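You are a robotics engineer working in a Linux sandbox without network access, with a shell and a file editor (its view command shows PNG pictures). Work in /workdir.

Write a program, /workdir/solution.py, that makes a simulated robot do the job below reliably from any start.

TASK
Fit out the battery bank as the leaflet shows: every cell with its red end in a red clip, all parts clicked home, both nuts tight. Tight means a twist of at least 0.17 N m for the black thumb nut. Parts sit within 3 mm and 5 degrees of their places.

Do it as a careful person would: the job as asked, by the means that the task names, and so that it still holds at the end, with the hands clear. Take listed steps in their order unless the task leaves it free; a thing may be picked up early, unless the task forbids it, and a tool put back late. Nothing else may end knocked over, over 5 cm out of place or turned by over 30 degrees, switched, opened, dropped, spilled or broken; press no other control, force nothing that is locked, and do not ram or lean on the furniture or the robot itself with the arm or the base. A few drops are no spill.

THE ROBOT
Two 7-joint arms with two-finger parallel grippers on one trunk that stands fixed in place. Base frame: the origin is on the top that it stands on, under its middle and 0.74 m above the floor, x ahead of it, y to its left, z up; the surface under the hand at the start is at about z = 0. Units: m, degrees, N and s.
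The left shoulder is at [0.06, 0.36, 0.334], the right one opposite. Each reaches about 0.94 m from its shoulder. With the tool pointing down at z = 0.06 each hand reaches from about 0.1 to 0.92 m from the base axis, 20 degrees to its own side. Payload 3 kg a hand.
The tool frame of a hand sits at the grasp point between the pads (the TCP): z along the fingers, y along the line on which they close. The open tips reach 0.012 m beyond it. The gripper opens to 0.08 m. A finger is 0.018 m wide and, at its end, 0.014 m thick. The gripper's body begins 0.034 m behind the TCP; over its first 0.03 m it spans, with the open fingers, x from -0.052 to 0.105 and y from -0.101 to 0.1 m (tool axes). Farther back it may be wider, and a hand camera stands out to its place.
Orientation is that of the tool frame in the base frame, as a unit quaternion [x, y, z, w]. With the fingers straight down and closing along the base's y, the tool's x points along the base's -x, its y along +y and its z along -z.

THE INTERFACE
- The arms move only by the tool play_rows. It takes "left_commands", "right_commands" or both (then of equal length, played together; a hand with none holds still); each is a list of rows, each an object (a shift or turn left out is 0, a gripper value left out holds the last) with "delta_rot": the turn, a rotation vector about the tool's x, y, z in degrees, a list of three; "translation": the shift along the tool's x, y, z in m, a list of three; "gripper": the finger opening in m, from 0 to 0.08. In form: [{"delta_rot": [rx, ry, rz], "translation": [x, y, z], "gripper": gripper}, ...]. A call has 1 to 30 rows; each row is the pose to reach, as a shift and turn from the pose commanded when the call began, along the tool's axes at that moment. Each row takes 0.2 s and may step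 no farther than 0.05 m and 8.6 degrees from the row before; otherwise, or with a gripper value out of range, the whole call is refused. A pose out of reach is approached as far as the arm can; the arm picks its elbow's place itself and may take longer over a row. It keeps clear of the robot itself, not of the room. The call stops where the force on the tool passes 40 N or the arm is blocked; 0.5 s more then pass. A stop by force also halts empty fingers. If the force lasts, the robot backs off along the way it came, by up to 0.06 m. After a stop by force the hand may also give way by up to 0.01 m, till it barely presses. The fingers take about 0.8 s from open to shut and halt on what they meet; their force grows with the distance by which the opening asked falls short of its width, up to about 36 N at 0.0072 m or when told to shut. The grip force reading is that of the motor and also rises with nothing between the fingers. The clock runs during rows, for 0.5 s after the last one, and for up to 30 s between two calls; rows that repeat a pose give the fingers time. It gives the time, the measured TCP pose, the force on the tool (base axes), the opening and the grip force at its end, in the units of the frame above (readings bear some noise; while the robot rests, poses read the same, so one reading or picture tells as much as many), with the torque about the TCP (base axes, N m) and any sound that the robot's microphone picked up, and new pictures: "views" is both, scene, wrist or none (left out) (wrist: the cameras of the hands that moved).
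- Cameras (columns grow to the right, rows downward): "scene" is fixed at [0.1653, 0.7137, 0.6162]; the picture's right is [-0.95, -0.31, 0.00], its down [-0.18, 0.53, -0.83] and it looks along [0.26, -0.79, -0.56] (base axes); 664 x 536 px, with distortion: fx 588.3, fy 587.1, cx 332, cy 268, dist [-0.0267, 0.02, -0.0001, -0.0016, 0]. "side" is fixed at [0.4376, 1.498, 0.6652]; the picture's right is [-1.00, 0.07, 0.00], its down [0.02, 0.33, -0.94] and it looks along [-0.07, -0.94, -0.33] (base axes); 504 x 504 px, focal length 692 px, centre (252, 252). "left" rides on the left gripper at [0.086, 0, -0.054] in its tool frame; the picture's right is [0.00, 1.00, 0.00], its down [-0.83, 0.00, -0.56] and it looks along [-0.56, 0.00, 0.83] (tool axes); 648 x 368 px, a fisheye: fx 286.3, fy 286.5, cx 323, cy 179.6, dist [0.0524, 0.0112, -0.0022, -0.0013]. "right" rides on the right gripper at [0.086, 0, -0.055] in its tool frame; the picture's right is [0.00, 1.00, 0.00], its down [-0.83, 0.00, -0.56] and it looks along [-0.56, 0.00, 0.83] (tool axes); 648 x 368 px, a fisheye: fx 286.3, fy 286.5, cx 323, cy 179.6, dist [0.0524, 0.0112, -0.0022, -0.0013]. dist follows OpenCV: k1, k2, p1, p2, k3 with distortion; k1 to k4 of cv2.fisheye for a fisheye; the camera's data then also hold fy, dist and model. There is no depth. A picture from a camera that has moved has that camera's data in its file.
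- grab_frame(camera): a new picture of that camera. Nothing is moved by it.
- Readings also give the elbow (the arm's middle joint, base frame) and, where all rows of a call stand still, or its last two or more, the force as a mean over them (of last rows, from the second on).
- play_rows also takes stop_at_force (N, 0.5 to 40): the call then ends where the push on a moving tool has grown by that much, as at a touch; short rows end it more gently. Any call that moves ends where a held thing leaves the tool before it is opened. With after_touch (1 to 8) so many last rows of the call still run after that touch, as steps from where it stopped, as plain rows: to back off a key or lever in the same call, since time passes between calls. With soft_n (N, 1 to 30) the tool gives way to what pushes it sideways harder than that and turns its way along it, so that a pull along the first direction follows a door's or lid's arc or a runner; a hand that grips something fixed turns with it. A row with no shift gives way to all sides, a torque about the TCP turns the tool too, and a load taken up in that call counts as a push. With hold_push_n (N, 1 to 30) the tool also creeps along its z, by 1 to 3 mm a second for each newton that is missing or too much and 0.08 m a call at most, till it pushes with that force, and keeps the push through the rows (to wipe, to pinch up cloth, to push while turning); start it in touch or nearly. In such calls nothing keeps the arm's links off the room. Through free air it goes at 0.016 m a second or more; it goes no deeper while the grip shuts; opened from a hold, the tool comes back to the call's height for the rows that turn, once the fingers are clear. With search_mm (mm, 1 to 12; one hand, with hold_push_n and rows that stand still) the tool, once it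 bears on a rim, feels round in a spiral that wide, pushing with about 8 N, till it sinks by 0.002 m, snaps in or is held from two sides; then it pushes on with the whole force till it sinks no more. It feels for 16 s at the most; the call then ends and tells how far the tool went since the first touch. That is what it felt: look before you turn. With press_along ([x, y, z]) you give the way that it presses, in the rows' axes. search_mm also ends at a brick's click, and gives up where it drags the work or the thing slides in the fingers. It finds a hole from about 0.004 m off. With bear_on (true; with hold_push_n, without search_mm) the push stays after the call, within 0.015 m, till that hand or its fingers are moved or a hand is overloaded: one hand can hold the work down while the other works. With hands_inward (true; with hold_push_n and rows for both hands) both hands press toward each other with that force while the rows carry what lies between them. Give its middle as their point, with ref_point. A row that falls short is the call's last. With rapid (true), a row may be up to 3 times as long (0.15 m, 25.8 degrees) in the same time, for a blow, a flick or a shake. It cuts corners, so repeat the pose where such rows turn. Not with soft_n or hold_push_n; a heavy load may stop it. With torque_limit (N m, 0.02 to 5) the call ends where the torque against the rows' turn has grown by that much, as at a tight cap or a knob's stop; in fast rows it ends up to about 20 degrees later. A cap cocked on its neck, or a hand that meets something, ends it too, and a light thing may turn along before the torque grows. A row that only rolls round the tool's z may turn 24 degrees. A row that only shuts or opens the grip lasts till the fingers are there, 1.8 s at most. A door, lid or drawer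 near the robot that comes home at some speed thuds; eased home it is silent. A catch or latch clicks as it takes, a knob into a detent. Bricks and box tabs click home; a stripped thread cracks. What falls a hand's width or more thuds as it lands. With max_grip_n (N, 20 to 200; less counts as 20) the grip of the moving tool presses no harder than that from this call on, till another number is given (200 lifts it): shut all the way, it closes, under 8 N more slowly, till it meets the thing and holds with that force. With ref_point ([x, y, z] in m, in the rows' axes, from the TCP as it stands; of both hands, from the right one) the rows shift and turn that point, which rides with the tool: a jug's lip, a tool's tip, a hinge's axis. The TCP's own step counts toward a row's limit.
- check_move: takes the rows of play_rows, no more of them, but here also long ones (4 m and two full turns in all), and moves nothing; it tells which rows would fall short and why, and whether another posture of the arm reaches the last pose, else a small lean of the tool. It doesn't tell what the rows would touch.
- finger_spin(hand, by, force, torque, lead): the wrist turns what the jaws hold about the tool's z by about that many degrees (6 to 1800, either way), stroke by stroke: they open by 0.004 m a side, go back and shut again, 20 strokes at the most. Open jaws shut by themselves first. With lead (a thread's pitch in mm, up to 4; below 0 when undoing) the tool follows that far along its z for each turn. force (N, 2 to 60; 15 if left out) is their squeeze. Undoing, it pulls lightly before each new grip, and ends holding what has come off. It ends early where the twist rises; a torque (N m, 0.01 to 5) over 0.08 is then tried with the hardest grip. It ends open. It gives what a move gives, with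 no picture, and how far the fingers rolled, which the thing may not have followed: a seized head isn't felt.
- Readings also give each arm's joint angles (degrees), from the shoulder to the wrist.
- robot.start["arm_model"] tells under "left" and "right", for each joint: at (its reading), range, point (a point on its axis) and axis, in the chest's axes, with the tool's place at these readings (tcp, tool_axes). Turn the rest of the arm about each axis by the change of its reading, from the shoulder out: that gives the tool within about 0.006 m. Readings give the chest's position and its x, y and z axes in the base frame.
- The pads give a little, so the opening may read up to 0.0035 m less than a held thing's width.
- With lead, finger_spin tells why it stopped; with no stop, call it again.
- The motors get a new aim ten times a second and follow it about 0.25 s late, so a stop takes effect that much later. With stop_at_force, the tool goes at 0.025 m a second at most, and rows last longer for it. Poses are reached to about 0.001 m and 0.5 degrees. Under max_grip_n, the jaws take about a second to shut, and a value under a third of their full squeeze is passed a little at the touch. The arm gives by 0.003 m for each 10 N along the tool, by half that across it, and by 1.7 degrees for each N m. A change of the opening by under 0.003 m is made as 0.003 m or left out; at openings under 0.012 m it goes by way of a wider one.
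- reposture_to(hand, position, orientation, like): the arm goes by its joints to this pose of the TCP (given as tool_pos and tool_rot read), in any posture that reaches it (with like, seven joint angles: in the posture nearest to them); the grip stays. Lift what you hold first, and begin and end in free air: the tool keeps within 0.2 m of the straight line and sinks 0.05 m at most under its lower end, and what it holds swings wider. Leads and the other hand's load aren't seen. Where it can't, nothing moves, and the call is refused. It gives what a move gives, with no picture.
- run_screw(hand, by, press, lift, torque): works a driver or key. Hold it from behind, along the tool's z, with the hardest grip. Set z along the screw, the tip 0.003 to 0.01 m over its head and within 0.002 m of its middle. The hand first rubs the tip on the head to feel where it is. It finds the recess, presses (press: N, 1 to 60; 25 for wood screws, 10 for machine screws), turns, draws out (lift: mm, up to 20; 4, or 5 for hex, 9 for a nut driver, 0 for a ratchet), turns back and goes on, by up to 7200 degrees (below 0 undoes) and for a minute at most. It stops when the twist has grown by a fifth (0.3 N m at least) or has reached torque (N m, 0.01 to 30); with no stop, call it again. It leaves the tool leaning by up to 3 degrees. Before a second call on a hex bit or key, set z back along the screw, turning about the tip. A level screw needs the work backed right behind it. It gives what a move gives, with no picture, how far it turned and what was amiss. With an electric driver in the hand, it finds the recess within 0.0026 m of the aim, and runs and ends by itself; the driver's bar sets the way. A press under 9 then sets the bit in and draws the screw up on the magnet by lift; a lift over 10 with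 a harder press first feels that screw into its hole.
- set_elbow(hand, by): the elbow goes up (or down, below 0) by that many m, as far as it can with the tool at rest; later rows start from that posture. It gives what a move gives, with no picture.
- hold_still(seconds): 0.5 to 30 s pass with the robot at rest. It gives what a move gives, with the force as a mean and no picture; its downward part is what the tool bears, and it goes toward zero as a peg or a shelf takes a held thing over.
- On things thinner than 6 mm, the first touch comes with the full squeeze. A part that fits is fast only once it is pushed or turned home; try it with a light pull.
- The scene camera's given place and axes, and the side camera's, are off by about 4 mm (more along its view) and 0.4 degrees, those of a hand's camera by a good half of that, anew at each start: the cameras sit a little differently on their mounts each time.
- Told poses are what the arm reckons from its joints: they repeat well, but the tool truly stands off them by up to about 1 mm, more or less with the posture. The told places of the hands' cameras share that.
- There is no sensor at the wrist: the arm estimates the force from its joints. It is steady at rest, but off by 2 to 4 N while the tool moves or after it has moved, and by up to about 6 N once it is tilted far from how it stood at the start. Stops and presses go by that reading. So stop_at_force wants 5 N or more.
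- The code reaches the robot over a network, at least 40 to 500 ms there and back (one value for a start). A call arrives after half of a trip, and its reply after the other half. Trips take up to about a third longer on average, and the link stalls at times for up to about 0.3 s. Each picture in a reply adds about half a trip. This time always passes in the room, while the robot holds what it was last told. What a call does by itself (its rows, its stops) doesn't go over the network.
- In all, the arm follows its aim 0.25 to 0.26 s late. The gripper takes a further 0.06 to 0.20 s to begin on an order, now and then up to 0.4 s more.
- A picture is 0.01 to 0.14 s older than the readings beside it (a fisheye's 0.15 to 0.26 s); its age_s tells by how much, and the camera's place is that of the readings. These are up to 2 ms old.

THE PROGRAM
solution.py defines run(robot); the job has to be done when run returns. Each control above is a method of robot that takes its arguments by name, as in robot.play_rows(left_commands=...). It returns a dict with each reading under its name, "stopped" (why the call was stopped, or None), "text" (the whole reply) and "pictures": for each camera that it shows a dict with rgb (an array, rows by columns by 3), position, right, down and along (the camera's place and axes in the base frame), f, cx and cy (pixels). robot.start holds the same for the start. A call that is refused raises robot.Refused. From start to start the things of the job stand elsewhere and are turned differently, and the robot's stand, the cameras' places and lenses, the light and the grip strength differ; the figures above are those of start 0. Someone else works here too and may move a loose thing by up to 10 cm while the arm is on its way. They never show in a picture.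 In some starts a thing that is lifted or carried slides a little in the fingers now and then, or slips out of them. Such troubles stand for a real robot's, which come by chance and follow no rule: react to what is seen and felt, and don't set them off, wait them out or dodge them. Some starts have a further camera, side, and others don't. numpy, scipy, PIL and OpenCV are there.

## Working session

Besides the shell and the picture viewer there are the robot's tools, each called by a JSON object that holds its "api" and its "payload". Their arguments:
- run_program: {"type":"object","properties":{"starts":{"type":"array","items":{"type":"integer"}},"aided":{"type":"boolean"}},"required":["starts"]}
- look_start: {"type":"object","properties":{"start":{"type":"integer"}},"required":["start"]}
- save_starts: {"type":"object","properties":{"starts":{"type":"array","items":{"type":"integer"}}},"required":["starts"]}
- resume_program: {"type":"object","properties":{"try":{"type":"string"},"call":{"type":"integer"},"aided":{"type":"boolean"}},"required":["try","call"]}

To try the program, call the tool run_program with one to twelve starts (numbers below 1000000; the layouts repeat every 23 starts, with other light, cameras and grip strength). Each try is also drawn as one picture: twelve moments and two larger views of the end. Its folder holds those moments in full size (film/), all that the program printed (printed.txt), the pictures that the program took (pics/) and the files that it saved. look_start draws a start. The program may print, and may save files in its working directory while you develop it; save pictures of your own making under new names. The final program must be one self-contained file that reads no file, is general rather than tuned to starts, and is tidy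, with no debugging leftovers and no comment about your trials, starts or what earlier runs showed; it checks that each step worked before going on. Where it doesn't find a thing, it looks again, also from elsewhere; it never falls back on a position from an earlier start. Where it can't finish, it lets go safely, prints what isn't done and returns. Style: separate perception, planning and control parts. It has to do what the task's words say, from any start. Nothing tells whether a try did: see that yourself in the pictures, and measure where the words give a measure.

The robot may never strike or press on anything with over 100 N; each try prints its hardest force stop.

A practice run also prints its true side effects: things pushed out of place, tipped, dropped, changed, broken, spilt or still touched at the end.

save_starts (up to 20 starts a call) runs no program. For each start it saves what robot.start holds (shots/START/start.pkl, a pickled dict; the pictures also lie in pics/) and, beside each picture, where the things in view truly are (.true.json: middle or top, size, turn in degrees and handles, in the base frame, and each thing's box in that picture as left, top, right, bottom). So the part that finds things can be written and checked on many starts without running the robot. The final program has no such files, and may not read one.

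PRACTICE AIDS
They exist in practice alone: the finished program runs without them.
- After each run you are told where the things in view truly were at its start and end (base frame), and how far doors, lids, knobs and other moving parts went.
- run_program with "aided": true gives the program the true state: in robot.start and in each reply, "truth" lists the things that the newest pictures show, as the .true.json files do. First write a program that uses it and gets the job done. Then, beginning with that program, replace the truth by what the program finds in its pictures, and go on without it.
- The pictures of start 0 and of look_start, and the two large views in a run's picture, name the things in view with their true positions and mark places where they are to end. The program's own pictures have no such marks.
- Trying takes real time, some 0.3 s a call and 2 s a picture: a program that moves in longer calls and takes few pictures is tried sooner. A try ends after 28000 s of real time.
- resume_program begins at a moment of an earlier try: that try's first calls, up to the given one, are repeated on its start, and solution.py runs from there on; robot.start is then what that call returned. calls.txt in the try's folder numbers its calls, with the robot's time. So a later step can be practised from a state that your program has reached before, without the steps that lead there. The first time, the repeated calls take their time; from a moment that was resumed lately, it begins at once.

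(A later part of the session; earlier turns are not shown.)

```bash
cd /workdir; cat src/38_bench.py src/40_kinematics.py src/42_clearance.py
```

```text
# ======================================================================================
# Perception: what is where on the bench
# ======================================================================================

class Thing:
    """One part, loose or in its place. Its lead is how much likelier its pose is than any quite different one."""

    def __init__(self, kind, pose, credence=1.0, lead=0.0, inspected=False):
        self.kind, self.pose, self.credence, self.lead, self.inspected = kind, pose, credence, lead, inspected

    @property
    def spot(self):
        return apply(self.pose, self.kind.middle)

    def boxes(self, tags=None):
        return self.kind.shape.boxes(self.pose, tags)


def credence(kind, views, pose):
    """How surely the pictures show such a part there: about 1 where they do, 0 or less where they don't."""
    return likelihood(kind, views, pose) / (np.mean([colour_fit(view, kind, pose)[1] for view in views]) + 100)


def shows(view, thing):
    """False if this picture would have to show the thing about where it is thought to be, and doesn't."""
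    pose = refine([view], thing.kind.shape, thing.pose, (6, 4, 3), near_pose(thing.pose, [0.003] * 3 + [0.1] * 3))[0]
    fit, area = colour_fit(view, thing.kind, pose)
    return area < 200 or fit > 0 or credence(thing.kind, [view], pose) > 0.1


class Bench:
    """The board, the leaflet and the parts, with a map of the colours that the pictures showed round the board."""

    GRID = 0.003
    HEIGHT = 0.012
    KEPT_VIEWS = 16

    def __init__(self, board, robot_feet):
        self.board, self.leaflet, self.feet = board, None, list(robot_feet)
        self.loose, self.seated, self.views, self.changes = [], [], [], []
        self.random = np.random.default_rng(2)
        xs, ys = (np.arange(low, high, self.GRID / MM) * MM for low, high in WORK_AREA)
        self.grid = apply(board, np.stack(np.broadcast_arrays(xs[:, None], ys[None, :], self.HEIGHT), -1))
        self.map = {kind.colour: np.zeros(self.grid.shape[:2], np.float32) for kind, _ in STEPS}
        self.known = {colour: np.zeros_like(plan) for colour, plan in self.map.items()}
        self.interest = np.ones(self.grid.shape[:2])

    def scenery(self):
        """The boxes of all that is known and not loose, and their tones."""
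        groups = [(BOARD.boxes(self.board, ["plate", "socket", "post"]), GREY), (FITTINGS.boxes(self.board), WOODEN),
                  (BOARD.boxes(self.board, ["clip"]), MOTLEY),
                  (surroundings(self.board, self.leaflet)[:-1 if self.leaflet is None else None], MOTLEY),
                  (self.feet, GREY), ([b for thing in self.seated for b in thing.boxes(["body"])], MOTLEY)]
        return [b for boxes, _ in groups for b in boxes], [tone for boxes, tone in groups for _ in boxes]

    def obstacles(self, without=None):
        """The boxes that hands have to keep clear of."""
        return (BOARD.boxes(self.board) + FITTINGS.boxes(self.board) + surroundings(self.board, self.leaflet)
                + [b for thing in self.loose + self.seated if thing is not without for b in thing.boxes()])

    def furnish(self, view):
        """Tells a view which known things are before it."""
        boxes, tones = self.scenery()
        view.boxes, view.tones = np.array(boxes + view.hands), np.array(tones + [GREY] * len(view.hands))
        view.cache.pop(("backdrop",), None)

    def spot_leaflet(self, views):
        self.leaflet = None
        for view in views:
            self.furnish(view)
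        self.leaflet = find_leaflet(views, self.board, self.random)

    def take_in(self, view):
        """Lays a picture over the map; the nearer and steeper its look, the more it counts."""
        self.furnish(view)
        sight = view.eye - self.grid
        distance = np.linalg.norm(sight, axis=-1).astype(np.float32)
        pixels = view.project(self.grid).astype(np.float32)
        worth = np.minimum((0.25 / distance) ** 2 * (sight[..., 2] / distance) ** 2, 1) * view.inside(pixels)
        depth, tone = (cv2.remap(image, pixels, None, cv2.INTER_NEAREST) for image in view.backdrop())
        for colour, plan in self.map.items():
            weight = worth * (depth > distance - 0.012) * (tone < (MOTLEY if colour in HUES else GREY))
            shown = np.maximum(cv2.remap(evidence(view, colour), pixels, None, cv2.INTER_LINEAR), 0 if colour in HUES else -0.5)
            plan += (shown - plan) * weight / (weight + self.known[colour] + 1e-6)
            self.known[colour] = np.minimum(self.known[colour] + weight, 1.2)
        view.number = self.views[-1].number + 1 if self.views else 0
        self.views = self.views[1 - self.KEPT_VIEWS:] + [view]
        for older in self.views[:-4]:
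            older.cache = {key: kept for key, kept in older.cache.items() if key[0] == "backdrop"}

    def around(self, spot, radius):
        return np.linalg.norm(self.grid[..., :2] - spot[:2], axis=-1) < radius

    def forget(self, spot, radius):
        """Things may have changed round a spot: the pictures so far no longer tell of it."""
        self.changes.append((self.views[-1].number, spot, radius))
        for colour in self.map:
            self.known[colour][self.around(spot, radius)] = 0
        self.interest[self.around(spot, radius)] = 1

    def views_of(self, spot, count=3):
        """The best pictures of a spot since things last changed there."""
        since = max((number for number, centre, radius in self.changes if np.linalg.norm((centre - spot)[:2]) < radius), default=-1)
        ring = spot + np.array([(0, 0, 0), (1, 1, 0), (1, -1, 0), (-1, 1, 0), (-1, -1, 0)]) * 0.012 + EZ * 0.008
        rated = [(view.sees(ring).mean() ** 2 * unit(view.eye - spot)[2] / np.linalg.norm(view.eye - spot), view)
                 for view in self.views if view.number > since]
        rated.sort(key=lambda pair: -pair[0])
        return [view for worth, view in rated[:count] if worth > 0.25 * rated[0][0]]

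    def identify(self, colour, spot, views, thorough):
        """The likeliest part of this colour at a spot, or None."""
        placed_kinds = [thing.kind for thing in self.seated]
        kinds = {kind for kind, _ in STEPS
                 if kind.colour == colour and placed_kinds.count(kind) < sum(k is kind for k, _ in STEPS)}
        fits = [(*fit, kind) for kind in sorted(kinds, key=lambda kind: kind.name) if views
                for fit in fit_part(kind, views, spot, self.random, thorough)]
        if not fits:
            return None
        best, pose, kind = max(fits, key=lambda fit: fit[0])
        rivals = [value for value, other, k in fits if k is not kind or turned_apart(kind, pose, other) > 20]
        thing = Thing(kind, pose, credence(kind, views, pose), best - max(rivals + [0]), thorough)
        return thing if thing.credence > 0.2 else None

    def review(self, thing, views):
        """Puts right what is known of a thing's neighbours, from close pictures of it."""
        own = np.array([thing.boxes()])
        for other in [other for other in self.loose if other is not thing]:
            seen = [view for view in views if view.sees(other.spot[None] + EZ * 0.008)[0]]
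            if seen and least_gaps(own, np.array(other.boxes()), 0.05)[0] < 0.035:
                if other.inspected and shows(seen[-1], other):
                    continue
                self.loose.remove(other)
                other = self.identify(other.kind.colour, other.spot, seen, True)
                if other and not self.clashes(other):
                    self.loose.append(other)
        self.take_stock(region=self.around(thing.spot, thing.kind.radius + 0.06))

    def clashes(self, thing):
        """The known loose things that a new one would lie inside."""
        own = np.array([thing.boxes(["body"])])
        return [other for other in self.loose if least_gaps(own, np.array(other.boxes(["body"])), 0.0)[0] < -0.004]

    def take_stock(self, colours=None, region=True):
        """Adds the parts that the map shows and no known thing accounts for."""
        for colour in colours or self.map:
            plan = np.maximum(self.map[colour], 0) * np.minimum(self.known[colour] / 0.05, 1) * region
            for thing in self.loose:
                if colour in (thing.kind.colour, *(s.colour for s in thing.kind.sketch)):
                    plan[self.footprint(thing)] = 0
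            for _ in range(10):
                blurred = cv2.GaussianBlur(plan.astype(np.float32), (0, 0), 0.005 / self.GRID)
                if blurred.max() < 0.22:
                    break
                spot = self.grid[np.unravel_index(blurred.argmax(), blurred.shape)]
                thing = self.identify(colour, spot, self.views_of(spot), False)
                plan[self.around(spot, 0.016)] = 0
                if thing and not self.clashes(thing):
                    self.loose.append(thing)
                    plan[self.footprint(thing)] = 0

    def footprint(self, thing):
        near = self.around(thing.spot, 0.06)
        near[near] = point_gaps(self.grid[near], np.array(thing.boxes(["body"]))).min(1) < 0.009
        return near

    def least_known(self, colour):
        """The middle of the patch that most wants another look, and how much it does (0 to 1)."""
        boxes, tones = self.scenery()
        coarse = self.grid[::3, ::3]
        open_ground = point_gaps(coarse, np.array(boxes)[np.array(tones) > WOODEN]).min(-1) > 0.004
        want = np.maximum(1 - self.known[colour] / 0.5, 0)[::3, ::3] * self.interest[::3, ::3] * open_ground
        want = cv2.GaussianBlur(want, (0, 0), 0.05 / (3 * self.GRID), borderType=cv2.BORDER_CONSTANT) * open_ground
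        spot = coarse[np.unravel_index(want.argmax(), want.shape)]
        self.interest[self.around(spot, 0.09)] *= 0.4
        return spot, want.max()
# ======================================================================================
# Planning: the arm and its clearance
# ======================================================================================

def spin(axis, angles):
    """Rotation matrices about the x (0) or z (2) axis for an array of angles in degrees."""
    a = np.radians(angles)
    i, j = (axis + 1) % 3, (axis + 2) % 3
    R = np.zeros(np.shape(a) + (3, 3))
    R[..., axis, axis] = 1
    R[..., i, i] = R[..., j, j] = np.cos(a)
    R[..., j, i] = np.sin(a)
    R[..., i, j] = -R[..., j, i]
    return R


class ArmModel:
    """Kinematics and bulk of one arm. The left arm is the mirror image of the right one."""

    # Per joint: offset, twist and rise (modified Denavit-Hartenberg), sign and zero of the reading.
    JOINTS = ((0, 0, 0, 1, 0), (0, -90, 0, 1, 0), (0, 90, 0.316, 1, 0), (0.0825, 90, 0, -1, 0),
              (-0.0825, -90, 0.384, 1, 0), (0, 90, 0, -1, 180), (0.088, 90, 0, 1, 45))
    TOOL = shift(z=0.207) @ turn(EZ, 135)
    # Balls that enclose the links: link, x, y, z, radius (mm). Link 0 is the foot.
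    BALLS = np.array([
        (0, 0, 0, -285, 68), (0, 0, 0, -250, 63), (0, 0, 0, -215, 60), (0, -75, 0, -290, 72),
        (1, 0, 0, -175, 60), (1, 0, 0, -135, 60), (1, 0, -22, -95, 60), (1, 0, -50, -50, 58),
        (1, 0, -72, 0, 59), (1, 0, -25, 0, 60),
        (2, 0, 0, 25, 60), (2, 0, 0, 72, 59), (2, 0, -50, 50, 58), (2, 0, -95, 22, 60),
        (2, 0, -135, 0, 60), (2, 0, -178, 0, 60),
        (3, 0, 0, -100, 60), (3, 10, 10, -58, 60), (3, 48, 38, -25, 58), (3, 82, 58, 0, 57),
        (3, 82, 20, 0, 58),
        (4, 0, 0, 20, 58), (4, 0, 0, 58, 57), (4, -35, 25, 38, 58), (4, -72, 58, 10, 60),
        (4, -82, 100, 0, 60),
        (5, 0, 0, -240, 58), (5, 0, 12, -200, 58), (5, 0, 50, -160, 44), (5, 0, 75, -122, 36),
        (5, 0, 87, -85, 34), (5, 0, 88, -48, 40), (5, 0, 82, 0, 50), (5, 0, 40, 0, 52),
        (6, 0, 0, 0, 52), (6, 45, 10, 5, 52), (6, 88, 42, 0, 50), (6, 88, 0, 0, 50),
        (6, 88, -35, 0, 48),
        (7, 0, 0, 75, 48), (7, 45, 45, 85, 34)], float)
    LINK = BALLS[:, 0].astype(int)
    RADIUS = BALLS[:, 4] * MM

    def __init__(self, start, hand):
        model = start["arm_model"][hand]
        self.limits = np.array(model["range"], float)
        self.shoulder = np.array(start["chest position"]) + model["point"][0]
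        self.mirror = np.array([1.0, -1.0 if hand == "left" else 1.0, 1.0])

    def forward(self, joints):
        """Tool frames (n, 4, 4) and ball centres (n, m, 3) for rows of joint angles."""
        joints = np.atleast_2d(joints)
        R = np.tile(np.eye(3), (len(joints), 1, 1))
        p = np.zeros((len(joints), 3))
        links = [(R, p)]
        for i, (offset, lean, rise, sign, zero) in enumerate(self.JOINTS):
            R = R @ spin(0, lean)
            p = p + R @ np.array([offset, 0, rise])
            R = R @ spin(2, sign * joints[:, i] + zero)
            links.append((R, p))
        balls = np.stack([links[k][1] + links[k][0] @ (ball[1:4] * MM)
                          for k, ball in zip(self.LINK, self.BALLS)], 1)
        tools = np.tile(np.eye(4), (len(joints), 1, 1))
        tools[:, :3, :3] = R @ self.TOOL[:3, :3] * np.outer(self.mirror, self.mirror)
        tools[:, :3, 3] = (p + R @ self.TOOL[:3, 3]) * self.mirror + self.shoulder
        return tools, balls * self.mirror + self.shoulder

    def tool(self, joints):
        return self.forward(joints)[0][0]

    def spare(self, joints):
        """Degrees left to the nearest joint limit."""
        return np.minimum(joints - self.limits[:, 0], self.limits[:, 1] - joints).min(-1)

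    def postures(self, tool, step=3.0, spare=3.0):
        """All postures that reach a tool frame, solved in closed form for a range of wrist rolls."""
        mirrored = frame((tool[:3, 3] - self.shoulder) * self.mirror,
                         tool[:3, :3] * np.outer(self.mirror, self.mirror)) @ inv(self.TOOL)
        q7 = np.arange(self.limits[6, 0] + spare, self.limits[6, 1] - spare, step)
        R = mirrored[:3, :3] @ spin(2, -(q7 + 45))
        wrist = mirrored[:3, 3] - self.JOINTS[6][0] * R[:, :, 0]
        R6 = R @ spin(0, -90)
        upper, lower = complex(-0.0825, -0.316), complex(-0.0825, 0.384)
        cosine = (abs(upper) ** 2 + abs(lower) ** 2 - (wrist ** 2).sum(1)) / (2 * abs(upper * lower))
        q4 = np.degrees(np.angle(lower / upper) % (2 * np.pi) - np.arccos(np.clip(cosine, -1, 1)))
        back = upper * np.exp(1j * np.radians(q4)) - lower
        seen = -np.einsum("nij,ni->nj", R6, wrist)
        sine = seen[:, 2] / (back.real + 1e-12)
        good = np.tile((abs(cosine) < 1) & (abs(sine) < 1), 2)
        q5 = np.degrees(np.arcsin(np.clip(sine, -1, 1)))
        q5 = np.r_[q5, 180 - q5][good]
        q4, q7, back, seen, R6 = (np.concatenate([v, v])[good] for v in (q4, q7, back, seen, R6))
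        t6 = np.degrees(np.arctan2(back.imag, back.real * np.cos(np.radians(q5)))
                        - np.arctan2(seen[:, 1], seen[:, 0]))
        R3 = R6 @ spin(2, -t6) @ spin(0, -90) @ spin(2, -q5) @ spin(0, 90) @ spin(2, q4) @ spin(0, -90)
        q1 = np.degrees(np.arctan2(R3[:, 1, 2], R3[:, 0, 2]))
        q2 = np.degrees(np.arccos(np.clip(R3[:, 2, 2], -1, 1)))
        q3 = np.degrees(np.arctan2(R3[:, 2, 1], -R3[:, 2, 0]))
        joints = np.r_[np.c_[q1, q2, q3, q4, q5, 180 - t6, q7],
                       np.c_[q1 + 180, -q2, q3 + 180, q4, q5, 180 - t6, q7]]
        joints = (joints - self.limits[:, 0]) % 360 + self.limits[:, 0]
        return joints[self.spare(joints) >= spare]

    def follow(self, joints, tools):
        """The joints along a row of tool frames, moving as little as can be; None if they run out."""
        path = []
        for tool in tools:
            for _ in range(6):
                frames = self.forward(joints + np.r_[np.zeros((1, 7)), np.eye(7) * 0.01])[0]
                error = untwist(inv(frames[0]) @ tool)
                if np.abs(error).max() < 3e-4:
                    break
                steps = inv(frames[0]) @ frames[1:]
                jacobian = np.c_[steps[:, :3, 3], steps[:, 2, 1], steps[:, 0, 2], steps[:, 1, 0]].T / 0.01
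                joints = joints + np.clip(np.linalg.lstsq(jacobian, error, rcond=None)[0], -15, 15)
            else:
                return None
            path.append(joints)
        return np.array(path) if self.spare(np.array(path)).min() > 1.0 else None


FINGER_REACH = 0.012
FULL_OPENING = 0.08
# The hand in its tool frame (mm): x, y and z spans, and the room that each piece wants round it.
# The fingers' pieces are given for one finger, with y from its pad.
HAND_PIECES = (((-25, 25), (-101, 101), (-60, -34), 4), ((-32, 32), (-101, 101), (-104, -55), 4),
               ((-52, -30), (-20, 20), (-88, -42), 4), ((72, 112), (-18, 18), (-82, -42), 4),
               ((30, 80), (-10, 10), (-100, -60), 4))
FINGER_PIECES = (((-9, 9), (0, 14), (-7, 12), 0), ((-9, 9), (2, 20), (-15, -7), 0.5),
                 ((-10.5, 10.5), (2, 26), (-34, -15), 0.5))
# The camera pole between the arms (base frame, mm).
POLE = [box_mm(np.eye(4), (-48, 48), (-48, 48), (0, 90)), box_mm(np.eye(4), (-112, 72), (-38, 38), (80, 115)),
        box_mm(shift(z=0.1) @ turn(EY, -12), (-28, 28), (-28, 28), (0, 560))]


def hand_boxes(opening):
    """The hand's boxes in its tool frame for one or many openings, grown by the room that they want."""
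    spans = np.array([piece[:3] for piece in HAND_PIECES + FINGER_PIECES * 2], float) * MM
    room = np.array([piece[3] for piece in HAND_PIECES + FINGER_PIECES * 2]) * MM
    side = np.repeat([0, 1, -1], [len(HAND_PIECES), len(FINGER_PIECES), len(FINGER_PIECES)])
    boxes = np.zeros(np.shape(opening) + (len(spans), 5, 3))
    boxes[..., :3, :] = np.eye(3)
    boxes[..., 3, :] = spans.mean(2)
    boxes[..., 3, 1] = side * (boxes[..., 3, 1] + np.asarray(opening)[..., None] / 2)
    boxes[..., 4, :] = np.diff(spans)[..., 0] / 2 + room[:, None]
    return boxes


def placed(boxes, frames):
    """Boxes (m, 5, 3) or (n, m, 5, 3) carried by frames (n, 4, 4)."""
    boxes = np.broadcast_to(boxes, (len(frames),) + np.shape(boxes)[-3:])
    out = boxes @ frames[:, None, :3, :3].swapaxes(-1, -2)
    out[..., 3, :] += frames[:, None, :3, 3]
    out[..., 4, :] = boxes[..., 4, :]
    return out


def point_gaps(points, boxes):
    """The distance from each point (..., 3) to each box (m, 5, 3); below 0 inside it."""
    axes = boxes[:, :3].reshape(-1, 3)
    local = (points @ axes.T).reshape(points.shape[:-1] + (len(boxes), 3))
    over = np.abs(local - np.einsum("mij,mj->mi", boxes[:, :3], boxes[:, 3])) - boxes[:, 4]
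    return np.sqrt((np.maximum(over, 0) ** 2).sum(-1)) + np.minimum(over.max(-1), 0)


def box_gaps(a, b):
    """For pairs of boxes: the widest gap along any separating axis; below 0 where they overlap."""
    R = a[:, :3] @ b[:, :3].swapaxes(1, 2)
    size = np.abs(R)
    t = np.einsum("nij,nj->ni", a[:, :3], b[:, 3] - a[:, 3])
    ha, hb = a[:, 4], b[:, 4]
    faces_a = np.abs(t) - ha - np.einsum("nij,nj->ni", size, hb)
    faces_b = np.abs(np.einsum("nij,ni->nj", R, t)) - hb - np.einsum("nij,ni->nj", size, ha)
    p, q = [1, 2, 0], [2, 0, 1]
    edges = (np.abs(t[:, q, None] * R[:, p] - t[:, p, None] * R[:, q])
             - ha[:, p, None] * size[:, q] - ha[:, q, None] * size[:, p]
             - hb[:, None, p] * size[:, :, q] - hb[:, None, q] * size[:, :, p])
    length = np.sqrt(np.maximum(1 - R ** 2, 0))
    edges = np.where(length > 0.05, edges / np.maximum(length, 0.05), -1)
    return np.maximum(np.maximum(faces_a.max(1), faces_b.max(1)), edges.max((1, 2)))


def least_gaps(movers, fixed, enough=0.03):
    """For each set of boxes (n, k, 5, 3): its least gap to any fixed box, up to the gap that is enough."""
    gaps = np.full(len(movers), enough)
    if len(fixed) and len(movers):
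        reach = np.linalg.norm(movers[..., 4, :], axis=-1)
        row, piece, other = np.nonzero(point_gaps(movers[..., 3, :], fixed) - reach[..., None] < enough)
        np.minimum.at(gaps, row, box_gaps(movers[row, piece], fixed[other]))
    return gaps


def floor_gaps(movers):
    """For each set of boxes: the height of its lowest corner."""
    return (movers[..., 3, 2] - (np.abs(movers[..., :3, 2]) * movers[..., 4, :]).sum(-1)).min(-1)


def ball_gaps(movers, centres, radii):
    """For each set of boxes (n, k, 5, 3): its least gap to balls (m, 3) or to its own balls (n, m, 3)."""
    local = (centres[..., None, :, :] - movers[..., 3:4, :]) @ movers[..., :3, :].swapaxes(-1, -2)
    over = np.maximum(np.abs(local) - movers[..., 4:5, :], 0)
    return (np.sqrt((over ** 2).sum(-1)) - radii).min((1, 2))


def foot_boxes(model):
    under = frame(model.shoulder * [1, 1, 0])
    return [box_mm(under, (-155, 20), (-96, 96), (0, 22)), box_mm(under, (0, 60), (-62, 62), (0, 22))]


class Space:
    """What one arm has to keep clear of: boxes, and the balls of the other arm."""

    LINK_ROOM = 0.008
    MOVING = ArmModel.LINK >= 2
    TRUNK, FOREARM = ArmModel.LINK <= 2, ArmModel.LINK >= 5
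    BEHIND_WRIST = (ArmModel.LINK <= 4) | ((ArmModel.LINK == 5) & (ArmModel.BALLS[:, 3] < -60))

    def __init__(self, model, boxes, balls=np.zeros((0, 4))):
        self.model, self.balls = model, balls
        self.boxes = np.array(list(boxes) + POLE + foot_boxes(model))
        self.bench = self.boxes[:len(boxes)]
        tops = self.boxes[:, 3, 2] + (np.abs(self.boxes[:, :3, 2]) * self.boxes[:, 4]).sum(1)
        self.tall = self.boxes[tops > 0.045]

    def beside(self, model, joints, load):
        """This space with another arm standing in it; load is that arm's boxes in its tool frame."""
        tools, balls = model.forward(joints)
        space = Space(self.model, list(placed(load, tools)[0]) + foot_boxes(model), np.c_[balls[0], model.RADIUS])
        space.bench = self.bench
        space.boxes, space.tall = np.r_[self.boxes, space.boxes], np.r_[self.tall, space.tall]
        return space

    def hand_room(self, tools, load, enough=0.03, robot=True):
        """The clearance of a hand's boxes (in its tool frame) at each of the tool frames."""
        movers = placed(load, tools)
        room = np.minimum(least_gaps(movers, self.boxes if robot else self.bench, enough), floor_gaps(movers))
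        if robot and len(self.balls):
            room = np.minimum(room, ball_gaps(movers, self.balls[:, :3], self.balls[:, 3]))
        return room

    def link_room(self, joints, load):
        """The clearance of the arm's links, and of the hand from the arm itself, for each posture."""
        tools, balls = self.model.forward(joints)
        radius = self.model.RADIUS
        centres, size = balls[:, self.MOVING], radius[self.MOVING] + self.LINK_ROOM
        room = (np.minimum(point_gaps(centres, self.tall).min(2), centres[..., 2] - 0.045) - size).min(1)
        if len(self.balls):
            apart = np.linalg.norm(centres[:, :, None] - self.balls[:, :3], axis=-1)
            room = np.minimum(room, (apart - size[:, None] - self.balls[:, 3]).min((1, 2)))
        apart = np.linalg.norm(balls[:, self.TRUNK, None] - balls[:, None, self.FOREARM], axis=-1)
        room = np.minimum(room, (apart - radius[self.TRUNK, None] - radius[self.FOREARM]).min((1, 2)))
        return np.minimum(room, ball_gaps(placed(load, tools), balls[:, self.BEHIND_WRIST], radius[self.BEHIND_WRIST]))

    def room(self, joints, load):
        return np.minimum(self.link_room(joints, load), self.hand_room(self.model.forward(joints)[0], load))


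def surroundings(board, leaflet):
    """The boxes of the walls, of the things nearby and of the leaflet, or of all the room that it may stand in."""
    half = LEAFLET_WIDTH / 2 + 5
    stand, width = (board @ shift(0.225, -0.05), half + 110) if leaflet is None else (leaflet, half)
    return [box_mm(board, *zone) for zone in KEEP_OUT] + [
        box_mm(stand @ turn(EY, LEAFLET_LEAN), (-3, 160), (-width, width), (0, LEAFLET_HEIGHT + 4))]
```

```bash
cd /workdir; cat src/44_routes.py src/46_grasps.py src/48_plans.py
```

```text
READY = np.array([0.0, -45, 0, 135, 0, 90, 0])
# How far the hand may move for one degree of each joint (m), and the seconds that a degree costs.
LEVERS = np.radians([0.7, 0.7, 0.5, 0.5, 0.25, 0.25, 0.13])
PACE = np.array([1.0, 1.0, 1.0, 1.0, 0.7, 0.7, 0.6]) / 25


def effort(a, b):
    """A measure of how long the arm takes from one posture to another."""
    steps = np.abs(np.subtract(b, a)) * PACE
    return steps.max(-1) + 0.15 * steps.sum(-1)


class Router:
    """Finds a way through free air as postures to be passed on straight lines in joint space."""

    ROOM = 0.018

    def __init__(self, space, load, start, goal, random):
        self.space, self.load, self.ends = space, load, np.array([start, goal])
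        self.end_room = space.room(self.ends, load) - 0.002
        self.random = random

    def free(self, joints):
        """Whether all these postures have room; near its ends a way may have as little as they have."""
        away = np.abs(joints[:, None] - self.ends) @ LEVERS
        wanted = np.minimum((self.end_room + 0.08 * away).min(1), self.ROOM)
        return (self.space.room(joints, self.load) >= wanted).all()

    def clear(self, a, b):
        line = np.linspace(a, b, int(np.abs(b - a) @ LEVERS / 0.025) + 3)[1:]
        return self.free(line[len(line) // 2 % 7::7]) and self.free(line)

    def route(self, straight=True):
        start, goal = self.ends
        way = [start, goal] if straight and self.clear(start, goal) else self.over_one() or self.grown()
        return way and self.hops(way)

    def over_one(self):
        """A way over one posture, drawn from the middle of the straight way toward the ready posture."""
        start, goal = self.ends
        middles = start + (goal - start) * self.random.random((60, 1))
        pull = self.random.random((60, 1)) * np.array([0.3, 1, 1, 1, 0.7, 0.7, 0])
        middles += (READY - middles) * pull + self.random.normal(size=(60, 7)) * 12
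        middles = middles[self.space.model.spare(middles) > 6]
        middles = middles[self.space.room(middles, self.load) > 1.5 * self.ROOM]
        for middle in sorted(middles, key=lambda q: effort(start, q) + effort(q, goal))[:25]:
            if self.clear(start, middle) and self.clear(middle, goal):
                return [start, middle, goal]
        return None

    def grown(self):
        """A way found by two random trees that grow toward each other."""
        trees = [[[self.ends[0]]], [[self.ends[1]]]]
        low, high = self.space.model.limits.T

        def grow(tree, target, limit):
            branch = min(tree, key=lambda way: effort(way[-1], target))
            tip = branch[-1] + (target - branch[-1]) * min(1, limit / (effort(branch[-1], target) + 1e-9))
            if not self.clear(branch[-1], tip):
                return None
            tree.append(branch + [tip])
            return tree[-1]

        for attempt in range(300):
            side = attempt % 2
            centre = READY if attempt % 3 == 0 else trees[side][self.random.integers(len(trees[side]))][-1]
            target = np.clip(centre + self.random.normal(size=7) * 35, low + 6, high - 6)
            mine = grow(trees[side], target, self.random.uniform(0.4, 2.5))
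            other = mine and grow(trees[1 - side], mine[-1], np.inf)
            if other:
                return self.shortened((mine + other[-2::-1])[::1 - 2 * side])
        return None

    def shortened(self, way):
        kept, at = [way[0]], 0
        while at < len(way) - 1:
            at = next(k for k in range(len(way) - 1, at, -1) if k == at + 1 or self.clear(way[at], way[k]))
            kept.append(way[at])
        return kept

    def hops(self, way):
        """The way's postures after the first, with more put in where the tool would swing wide or dip."""
        hops = []
        for a, b in zip(way, way[1:]):
            points = self.space.model.forward(np.linspace(a, b, 13))[0][:, :3, 3]
            swing = np.linalg.norm(points - np.linspace(points[0], points[-1], 13), axis=1).max()
            if swing > 0.15 or points[:, 2].min() < points[[0, -1], 2].min() - 0.03:
                hops += self.hops([a, (a + b) / 2, b])
            else:
                hops.append(b)
        return hops
# ======================================================================================
# Planning: grasps
# ======================================================================================

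class Grasps:
    """Ways to pinch a part: tool frames in the part's frame, with the width and the weakness of each."""

    BITES = (4, 5.5, 7.5, 10, 13, 17)

    def __init__(self, frames, widths, costs):
        self.frames, self.widths, self.costs = np.reshape(frames, (-1, 4, 4)), np.array(widths), np.array(costs)

    def __getitem__(self, chosen):
        return Grasps(self.frames[chosen], self.widths[chosen], self.costs[chosen])

    @staticmethod
    @functools.cache
    def of(kind):
        rows = []
        for axis, middle, size in kind.pinches:
            half, closing = np.array(size) / 2, np.eye(3)[axis]
            for angle, side in itertools.product(range(0, 360, 15), (1, -1)):
                ahead = turn(closing, angle)[:3, :3] @ np.roll(closing, 1)
                across = np.cross(closing, ahead)
                for aside in (0, -6, 6, -13, 13, -22, 22):
                    if abs(aside) > max(np.abs(across) @ half - 7, 0):
                        continue
                    ends = (np.array([-half, half]) - aside * across) / np.where(np.abs(ahead) < 1e-9, 1e-9, ahead)
                    enter, leave = ends.min(0).max(), ends.max(0).min()
                    for bite in Grasps.BITES:
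                        if enter < leave and bite <= leave - enter + 7:
                            point = middle + aside * across + (enter + bite - FINGER_REACH / MM) * ahead
                            cost = abs(aside) / 12 + 0.12 * abs(bite - min(13, leave - enter + 3))
                            rows.append((aimed(point * MM, ahead, side * closing), size[axis] * MM, cost))
        grasps = Grasps(*zip(*rows))
        hands = placed(hand_boxes(grasps.widths + 0.001), grasps.frames)
        grasps = grasps[least_gaps(hands, np.array(kind.shape.boxes(np.eye(4))), 0.001) > 0]
        twins = kind.twins[:max(len(kind.twins) // 2, 1)]
        return Grasps(twins[:, None] @ grasps.frames, np.tile(grasps.widths, len(twins)), np.tile(grasps.costs, len(twins)))


def swept(boxes, length):
    """The room that a hand's boxes take while it backs away along its z."""
    boxes = boxes.copy()
    boxes[..., 3, 2] -= length / 2
    boxes[..., 4, 2] += length / 2
    return boxes


def loaded(kind, grasp, width):
    """The boxes of a hand and of the part that it holds, in the tool frame."""
    return np.r_[hand_boxes(width), kind.shape.boxes(inv(grasp))]


def lean_of(tools):
    """The degrees by which tools lean from pointing straight down."""
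    return np.degrees(np.arccos(np.clip(-tools[..., 2, 2], -1, 1)))


def bearing_of(T):
    """A key that is the same for frames that are turned alike."""
    return tuple(np.round(T[:3, 1:3].ravel() * 12 + 0.1).astype(int))
# ======================================================================================
# Planning: from where a part is to its place
# ======================================================================================

HANDS = ("left", "right")
OTHER = {"left": "right", "right": "left"}


class Hold:
    """One hand's grasp on a part at one spot, and the straight way that the hand comes and goes by."""

    def __init__(self, hand, grasp, width, cost=0.0, tool=None, opening=None, ways=(), seats=False):
        self.hand, self.grasp, self.width, self.cost = hand, grasp, width, cost
        self.tool, self.opening, self.ways, self.seats = tool, opening, ways, seats
        self.way = self.path = self.stroke = None

    @property
    def hover(self):
        return moved(self.tool, self.way)

    def family(self):
        """Holds of one family are so alike that the arm reaches all of them or none."""
        return self.tool is not None and (self.hand, self.seats, bearing_of(self.tool))


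class Planner:
    """Chooses grasps and postures that bring one part to its place, by way of the other hand if need be."""

    HOVER = 0.05
    SEAT_HOVER = 0.04
    PASS_OPENING = 0.011

    def __init__(self, models, boxes, joints, kind, place, barred=()):
        self.models, self.joints, self.kind, self.place = models, joints, kind, place
        self.alone = {hand: Space(models[hand], boxes) for hand in HANDS}
        self.spaces = {hand: self.alone[hand].beside(models[OTHER[hand]], READY, hand_boxes(FULL_OPENING))
                       for hand in HANDS}
        self.grasps = Grasps.of(kind)
        self.unreached, self.barred = set(barred), barred

    def widest(self, tools, widths, spares, room):
        """For each tool frame: the first of the openings beyond the part's width that has room, else 0."""
        openings = np.zeros(len(tools))
        for spare in spares:
            todo = np.flatnonzero((openings == 0) & (widths + spares[-1] <= FULL_OPENING))
            wide = np.minimum(widths[todo] + spare, FULL_OPENING)
            fits = self.spaces["right"].hand_room(tools[todo], hand_boxes(wide), 0.003, False) > room
            openings[todo[fits]] = wide[fits]
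        return openings

    def picks(self, pose):
        """The holds on a part that lies at this pose, best first."""
        tools = pose @ self.grasps.frames
        keep = (lean_of(tools) < 66) & (np.abs(tools[:, 2, 1]) < 0.6)
        keep[keep] = floor_gaps(placed(hand_boxes(self.grasps.widths[keep]), tools[keep])) > 0.0008
        grasps, tools = self.grasps[keep], tools[keep]
        openings = self.widest(tools, grasps.widths, (0.016, 0.010, 0.0065, 0.004), 0.0006)
        costs = (grasps.costs + (lean_of(tools) / 35) ** 2 + 4 * np.abs(tools[:, 2, 1])
                 + 60 * (0.016 - openings + grasps.widths))
        return [Hold(hand, grasps.frames[k], grasps.widths[k], costs[k], tools[k], openings[k],
                     (EZ * self.HOVER, unit(EZ * 0.5 - tools[k, :3, 2]) * self.HOVER))
                for k in np.argsort(costs) if openings[k] for hand in HANDS]

    def seatings(self, grasps, twins):
        """The ways to put the part in its place with these grasps: grasp number, tool, opening and cost."""
        tools = (self.place @ twins)[:, None] @ grasps.frames
        slant = np.abs(tools[..., 2, 1])
        off_middle = np.linalg.norm((tools[..., :3, 3] + 0.006 * tools[..., :3, 2] - self.place[:3, 3])[..., :2], axis=-1)
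        allowed = ((lean_of(tools) < (4 if self.kind is NUT else 38)) & (off_middle < 0.016)
                   & (slant < (0.2 if len(twins) > 1 or self.kind is not CELL else 0.01)) & (slant < slant.min(0) + 0.02))
        index = np.nonzero(allowed)[1]
        grasps, tools = grasps[index], tools[allowed]
        openings = self.widest(tools, grasps.widths, (0.010, 0.006, 0.0025), 0.0002)
        costs = (grasps.costs + (lean_of(tools) / 18) ** 2 + 100 * off_middle[allowed]
                 + 30 * (0.010 - openings + grasps.widths))
        return [(index[k], tools[k], openings[k], costs[k]) for k in np.argsort(costs) if openings[k]]

    def seat(self, hand, grasp, width, tool, opening, cost):
        return Hold(hand, grasp, width, cost, tool, opening, (EZ * self.SEAT_HOVER,), seats=True)

    def seat_holds(self):
        return [self.seat(hand, self.grasps.frames[k], self.grasps.widths[k], *rest)
                for k, *rest in self.seatings(self.grasps, self.kind.twins[:1]) for hand in HANDS]

    def posture_costs(self, hand, postures, room):
        """What speaks against each posture: a long way, joints near their ends, a straight elbow, little room."""
        return (0.25 * effort(self.joints[hand], postures) + 0.15 * effort(READY, postures)
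                + 0.12 * np.maximum(16 - self.models[hand].spare(postures), 0)
                + 0.04 * np.maximum(70 - postures[:, 3], 0) + 40 * np.maximum(0.03 - room, 0))

    def straight_path(self, space, hold, load):
        """The cost and the postures of coming to a hold by one of its ways, or None."""
        model = space.model
        postures = model.postures(hold.tool, 1.5, 5)
        postures = postures[postures[:, 3] > 40]
        if not len(postures):
            return None
        postures = postures[np.argsort(self.posture_costs(hold.hand, postures, 1))]
        postures = postures[np.unique(np.geomspace(1, len(postures), 40).round().astype(int)) - 1]
        room = space.link_room(postures, load)
        costs = self.posture_costs(hold.hand, postures, room)
        order = [k for k in np.argsort(costs) if room[k] > 0.002]
        for way in hold.ways if order else ():
            tools = np.array([moved(hold.tool, way * share) for share in np.linspace(0, 1, 5)])
            if space.hand_room(tools, load).min() < 0:
                continue
            for k in order[:7:3]:
                paths = [model.follow(postures[k], row) for row in (tools, hold.stroke) if row is not None]
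                if all(p is not None and p[:, 3].min() > 36 and space.link_room(p, load).min() > 0 for p in paths):
                    return costs[k], way, paths[0][::-1]
        return None

    def reaches(self, hold):
        """Whether the arm can come to a hold on the bench; the hold then has its path."""
        if hold.tool is None or hold.path is not None:
            return True
        if hold.family in self.unreached:
            return False
        space, load = self.spaces[hold.hand], hand_boxes(hold.opening)
        found = self.straight_path(space, hold, load)
        if found and self.kind is NUT and hold.seats:
            rolls = np.tile(found[2][-1], (17, 1))
            rolls[:, 6] = np.linspace(*space.model.limits[6], 17)
            found = found if space.room(rolls, load).min() > 0 else None
        if not found:
            self.unreached.add(hold.family)
            return False
        hold.cost += 0.4 * found[0]
        hold.way, hold.path = found[1:]
        return True

    def passable(self, giver, frames, widths):
        """For each of the grasps: the clearance of the two hands while it takes the part from the giver."""
        back = inv(giver.grasp)
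        coming = placed(swept(hand_boxes(np.minimum(widths + self.PASS_OPENING, FULL_OPENING)), self.HOVER), back @ frames)
        room = least_gaps(coming, hand_boxes(giver.width), 0.006)
        fit = room > 0
        leaving = swept(hand_boxes(min(giver.width + self.PASS_OPENING, FULL_OPENING)), self.HOVER)
        room[fit] = np.minimum(room[fit], least_gaps(placed(hand_boxes(widths[fit]), back @ frames[fit]), leaving, 0.006))
        return room

    def meeting(self, giver, taker):
        """Where two hands pass the part: the giver's and the taker's hold there, with their paths."""
        first, second = (giver, taker) if giver.hand == "left" else (taker, giver)
        a, b = first.grasp[:3, 2], second.grasp[:3, 2]
        if a @ b > 0.9:
            return None
        own = aimed(self.kind.middle, a + b + 1e-3 * first.grasp[:3, 0], b - a)
        found = []
        for height, ahead, side, roll, yaw, lean in MEETING_SPOTS:
            pose = (shift(ahead, side, height) @ turn(EZ, yaw) @ turn(EX, lean) @ turn(EY, 180 + roll) @ inv(own))
            holds = [Hold(h.hand, h.grasp, h.width, tool=pose @ h.grasp, opening=min(h.width + self.PASS_OPENING, FULL_OPENING),
                          ways=(-(pose @ h.grasp)[:3, 2] * self.HOVER,)) for h in (giver, taker)]
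            if any(h.family in self.barred or self.alone[h.hand].hand_room(h.tool[None], loaded(self.kind, h.grasp, h.opening))[0] < 0.025
                   for h in holds):
                continue
            paths = [self.straight_path(self.spaces[giver.hand], holds[0], hand_boxes(holds[0].opening))]
            if paths[0]:
                space = self.alone[taker.hand].beside(self.models[giver.hand], paths[0][2][-1], np.zeros((0, 5, 3)))
                paths.append(self.straight_path(space, holds[1], hand_boxes(holds[1].opening)))
            if all(paths):
                for hold, (_, hold.way, hold.path) in zip(holds, paths):
                    hold.cost = paths[0][0] + paths[1][0]
                found.append(holds)
                if len(found) == 3:
                    break
        return min(found, key=lambda holds: holds[0].cost, default=None)

    def direct(self, starts):
        """The best two holds by which the hand that has the part puts it in its place."""
        grasps = Grasps([s.grasp for s in starts], [s.width for s in starts], [s.cost for s in starts])
        found = {}
        for k, *rest in self.seatings(grasps, self.kind.twins):
            start = starts[k]
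            seat = self.seat(start.hand, start.grasp, start.width, *rest)
            if found and (len(found) > 7 or rest[-1] > min(cost for cost, _ in found.values()) - 0.3):
                break
            if (start.family, seat.family) not in found and self.reaches(start) and self.reaches(seat):
                found[start.family, seat.family] = seat.cost + start.cost - grasps.costs[k], [start, seat]
        return min(found.values(), key=lambda c: c[0], default=(0, None))[1]

    def passed_on(self, giver):
        """The best seat hold that can take the part from this hold, with the cost of doing so."""
        seats = [s for s in self.seat_holds if s.hand != giver.hand and s.family not in self.unreached]
        frames = (self.kind.twins[:, None] @ np.reshape([s.grasp for s in seats], (-1, 4, 4))).reshape(-1, 4, 4)
        seats = seats * len(self.kind.twins)
        room = self.passable(giver, frames, np.array([s.width for s in seats]))
        costs = np.array([s.cost for s in seats]) + 250 * (0.006 - room)
        for k in np.argsort(costs):
            if room[k] > 0.001 and self.reaches(seats[k]):
                seat = copy.copy(seats[k])
                seat.grasp = frames[k]
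                return costs[k], seat
        return None

    def chains(self, starts, middles):
        """Chains with one pass from hand to hand, or with two over one of the middle grasps; best first."""
        found, tried = [], 0
        for start in starts:
            if tried > 40 or (found and start.cost > min(found, key=lambda c: c[0])[0] - 1.5):
                break
            inserter = start.hand if middles else OTHER[start.hand]
            if not any(s.hand == inserter and self.reaches(s) for s in self.seat_holds) or not self.reaches(start):
                continue
            tried += 1
            routes = [(start.cost, [start])]
            if middles:
                room = self.passable(start, middles.frames, middles.widths)
                costs = middles.costs + 250 * (0.006 - room)
                best = {bearing_of(middles.frames[k]): k for k in np.argsort(-costs) if room[k] > 0.001}
                routes = [(start.cost + costs[k], [start, Hold(OTHER[start.hand], middles.frames[k], middles.widths[k])])
                          for k in sorted(best.values(), key=costs.__getitem__)[:14]]
            for cost, holds in routes:
                last = self.passed_on(holds[-1])
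                if last:
                    found.append((cost + last[0], holds + [last[1]]))
            if middles and len(found) > 3:
                break
        return [holds for _, holds in sorted(found, key=lambda c: c[0])]

    def plan(self, starts):
        """The holds from one of these on to the part's place, and the first meeting of the hands, if any."""
        holds = self.direct(starts) if starts else None
        if holds:
            return holds, None
        for middles in (None, self.grasps[self.grasps.costs < 1.3]):
            for holds in self.chains(starts, middles)[:8]:
                meeting = self.meeting(holds[0], holds[1])
                if meeting:
                    return holds, meeting
        return None, None


# Spots for passing a part, nearest first: height, x and y (m), then roll, yaw and lean (degrees).
MEETING_SPOTS = sorted(itertools.product((0.19, 0.24, 0.3), (0.38, 0.45), (0.0, -0.1, 0.1), (0, -35, 35, 70, -70), (0, -25, 25), (0, -20, 20)),
                       key=lambda s: 12 * s[0] + 4 * abs(s[1] - 0.38) + 6 * abs(s[2]) + (abs(s[3]) + 2 * abs(s[4]) + 2 * abs(s[5])) / 80)[:150]
```

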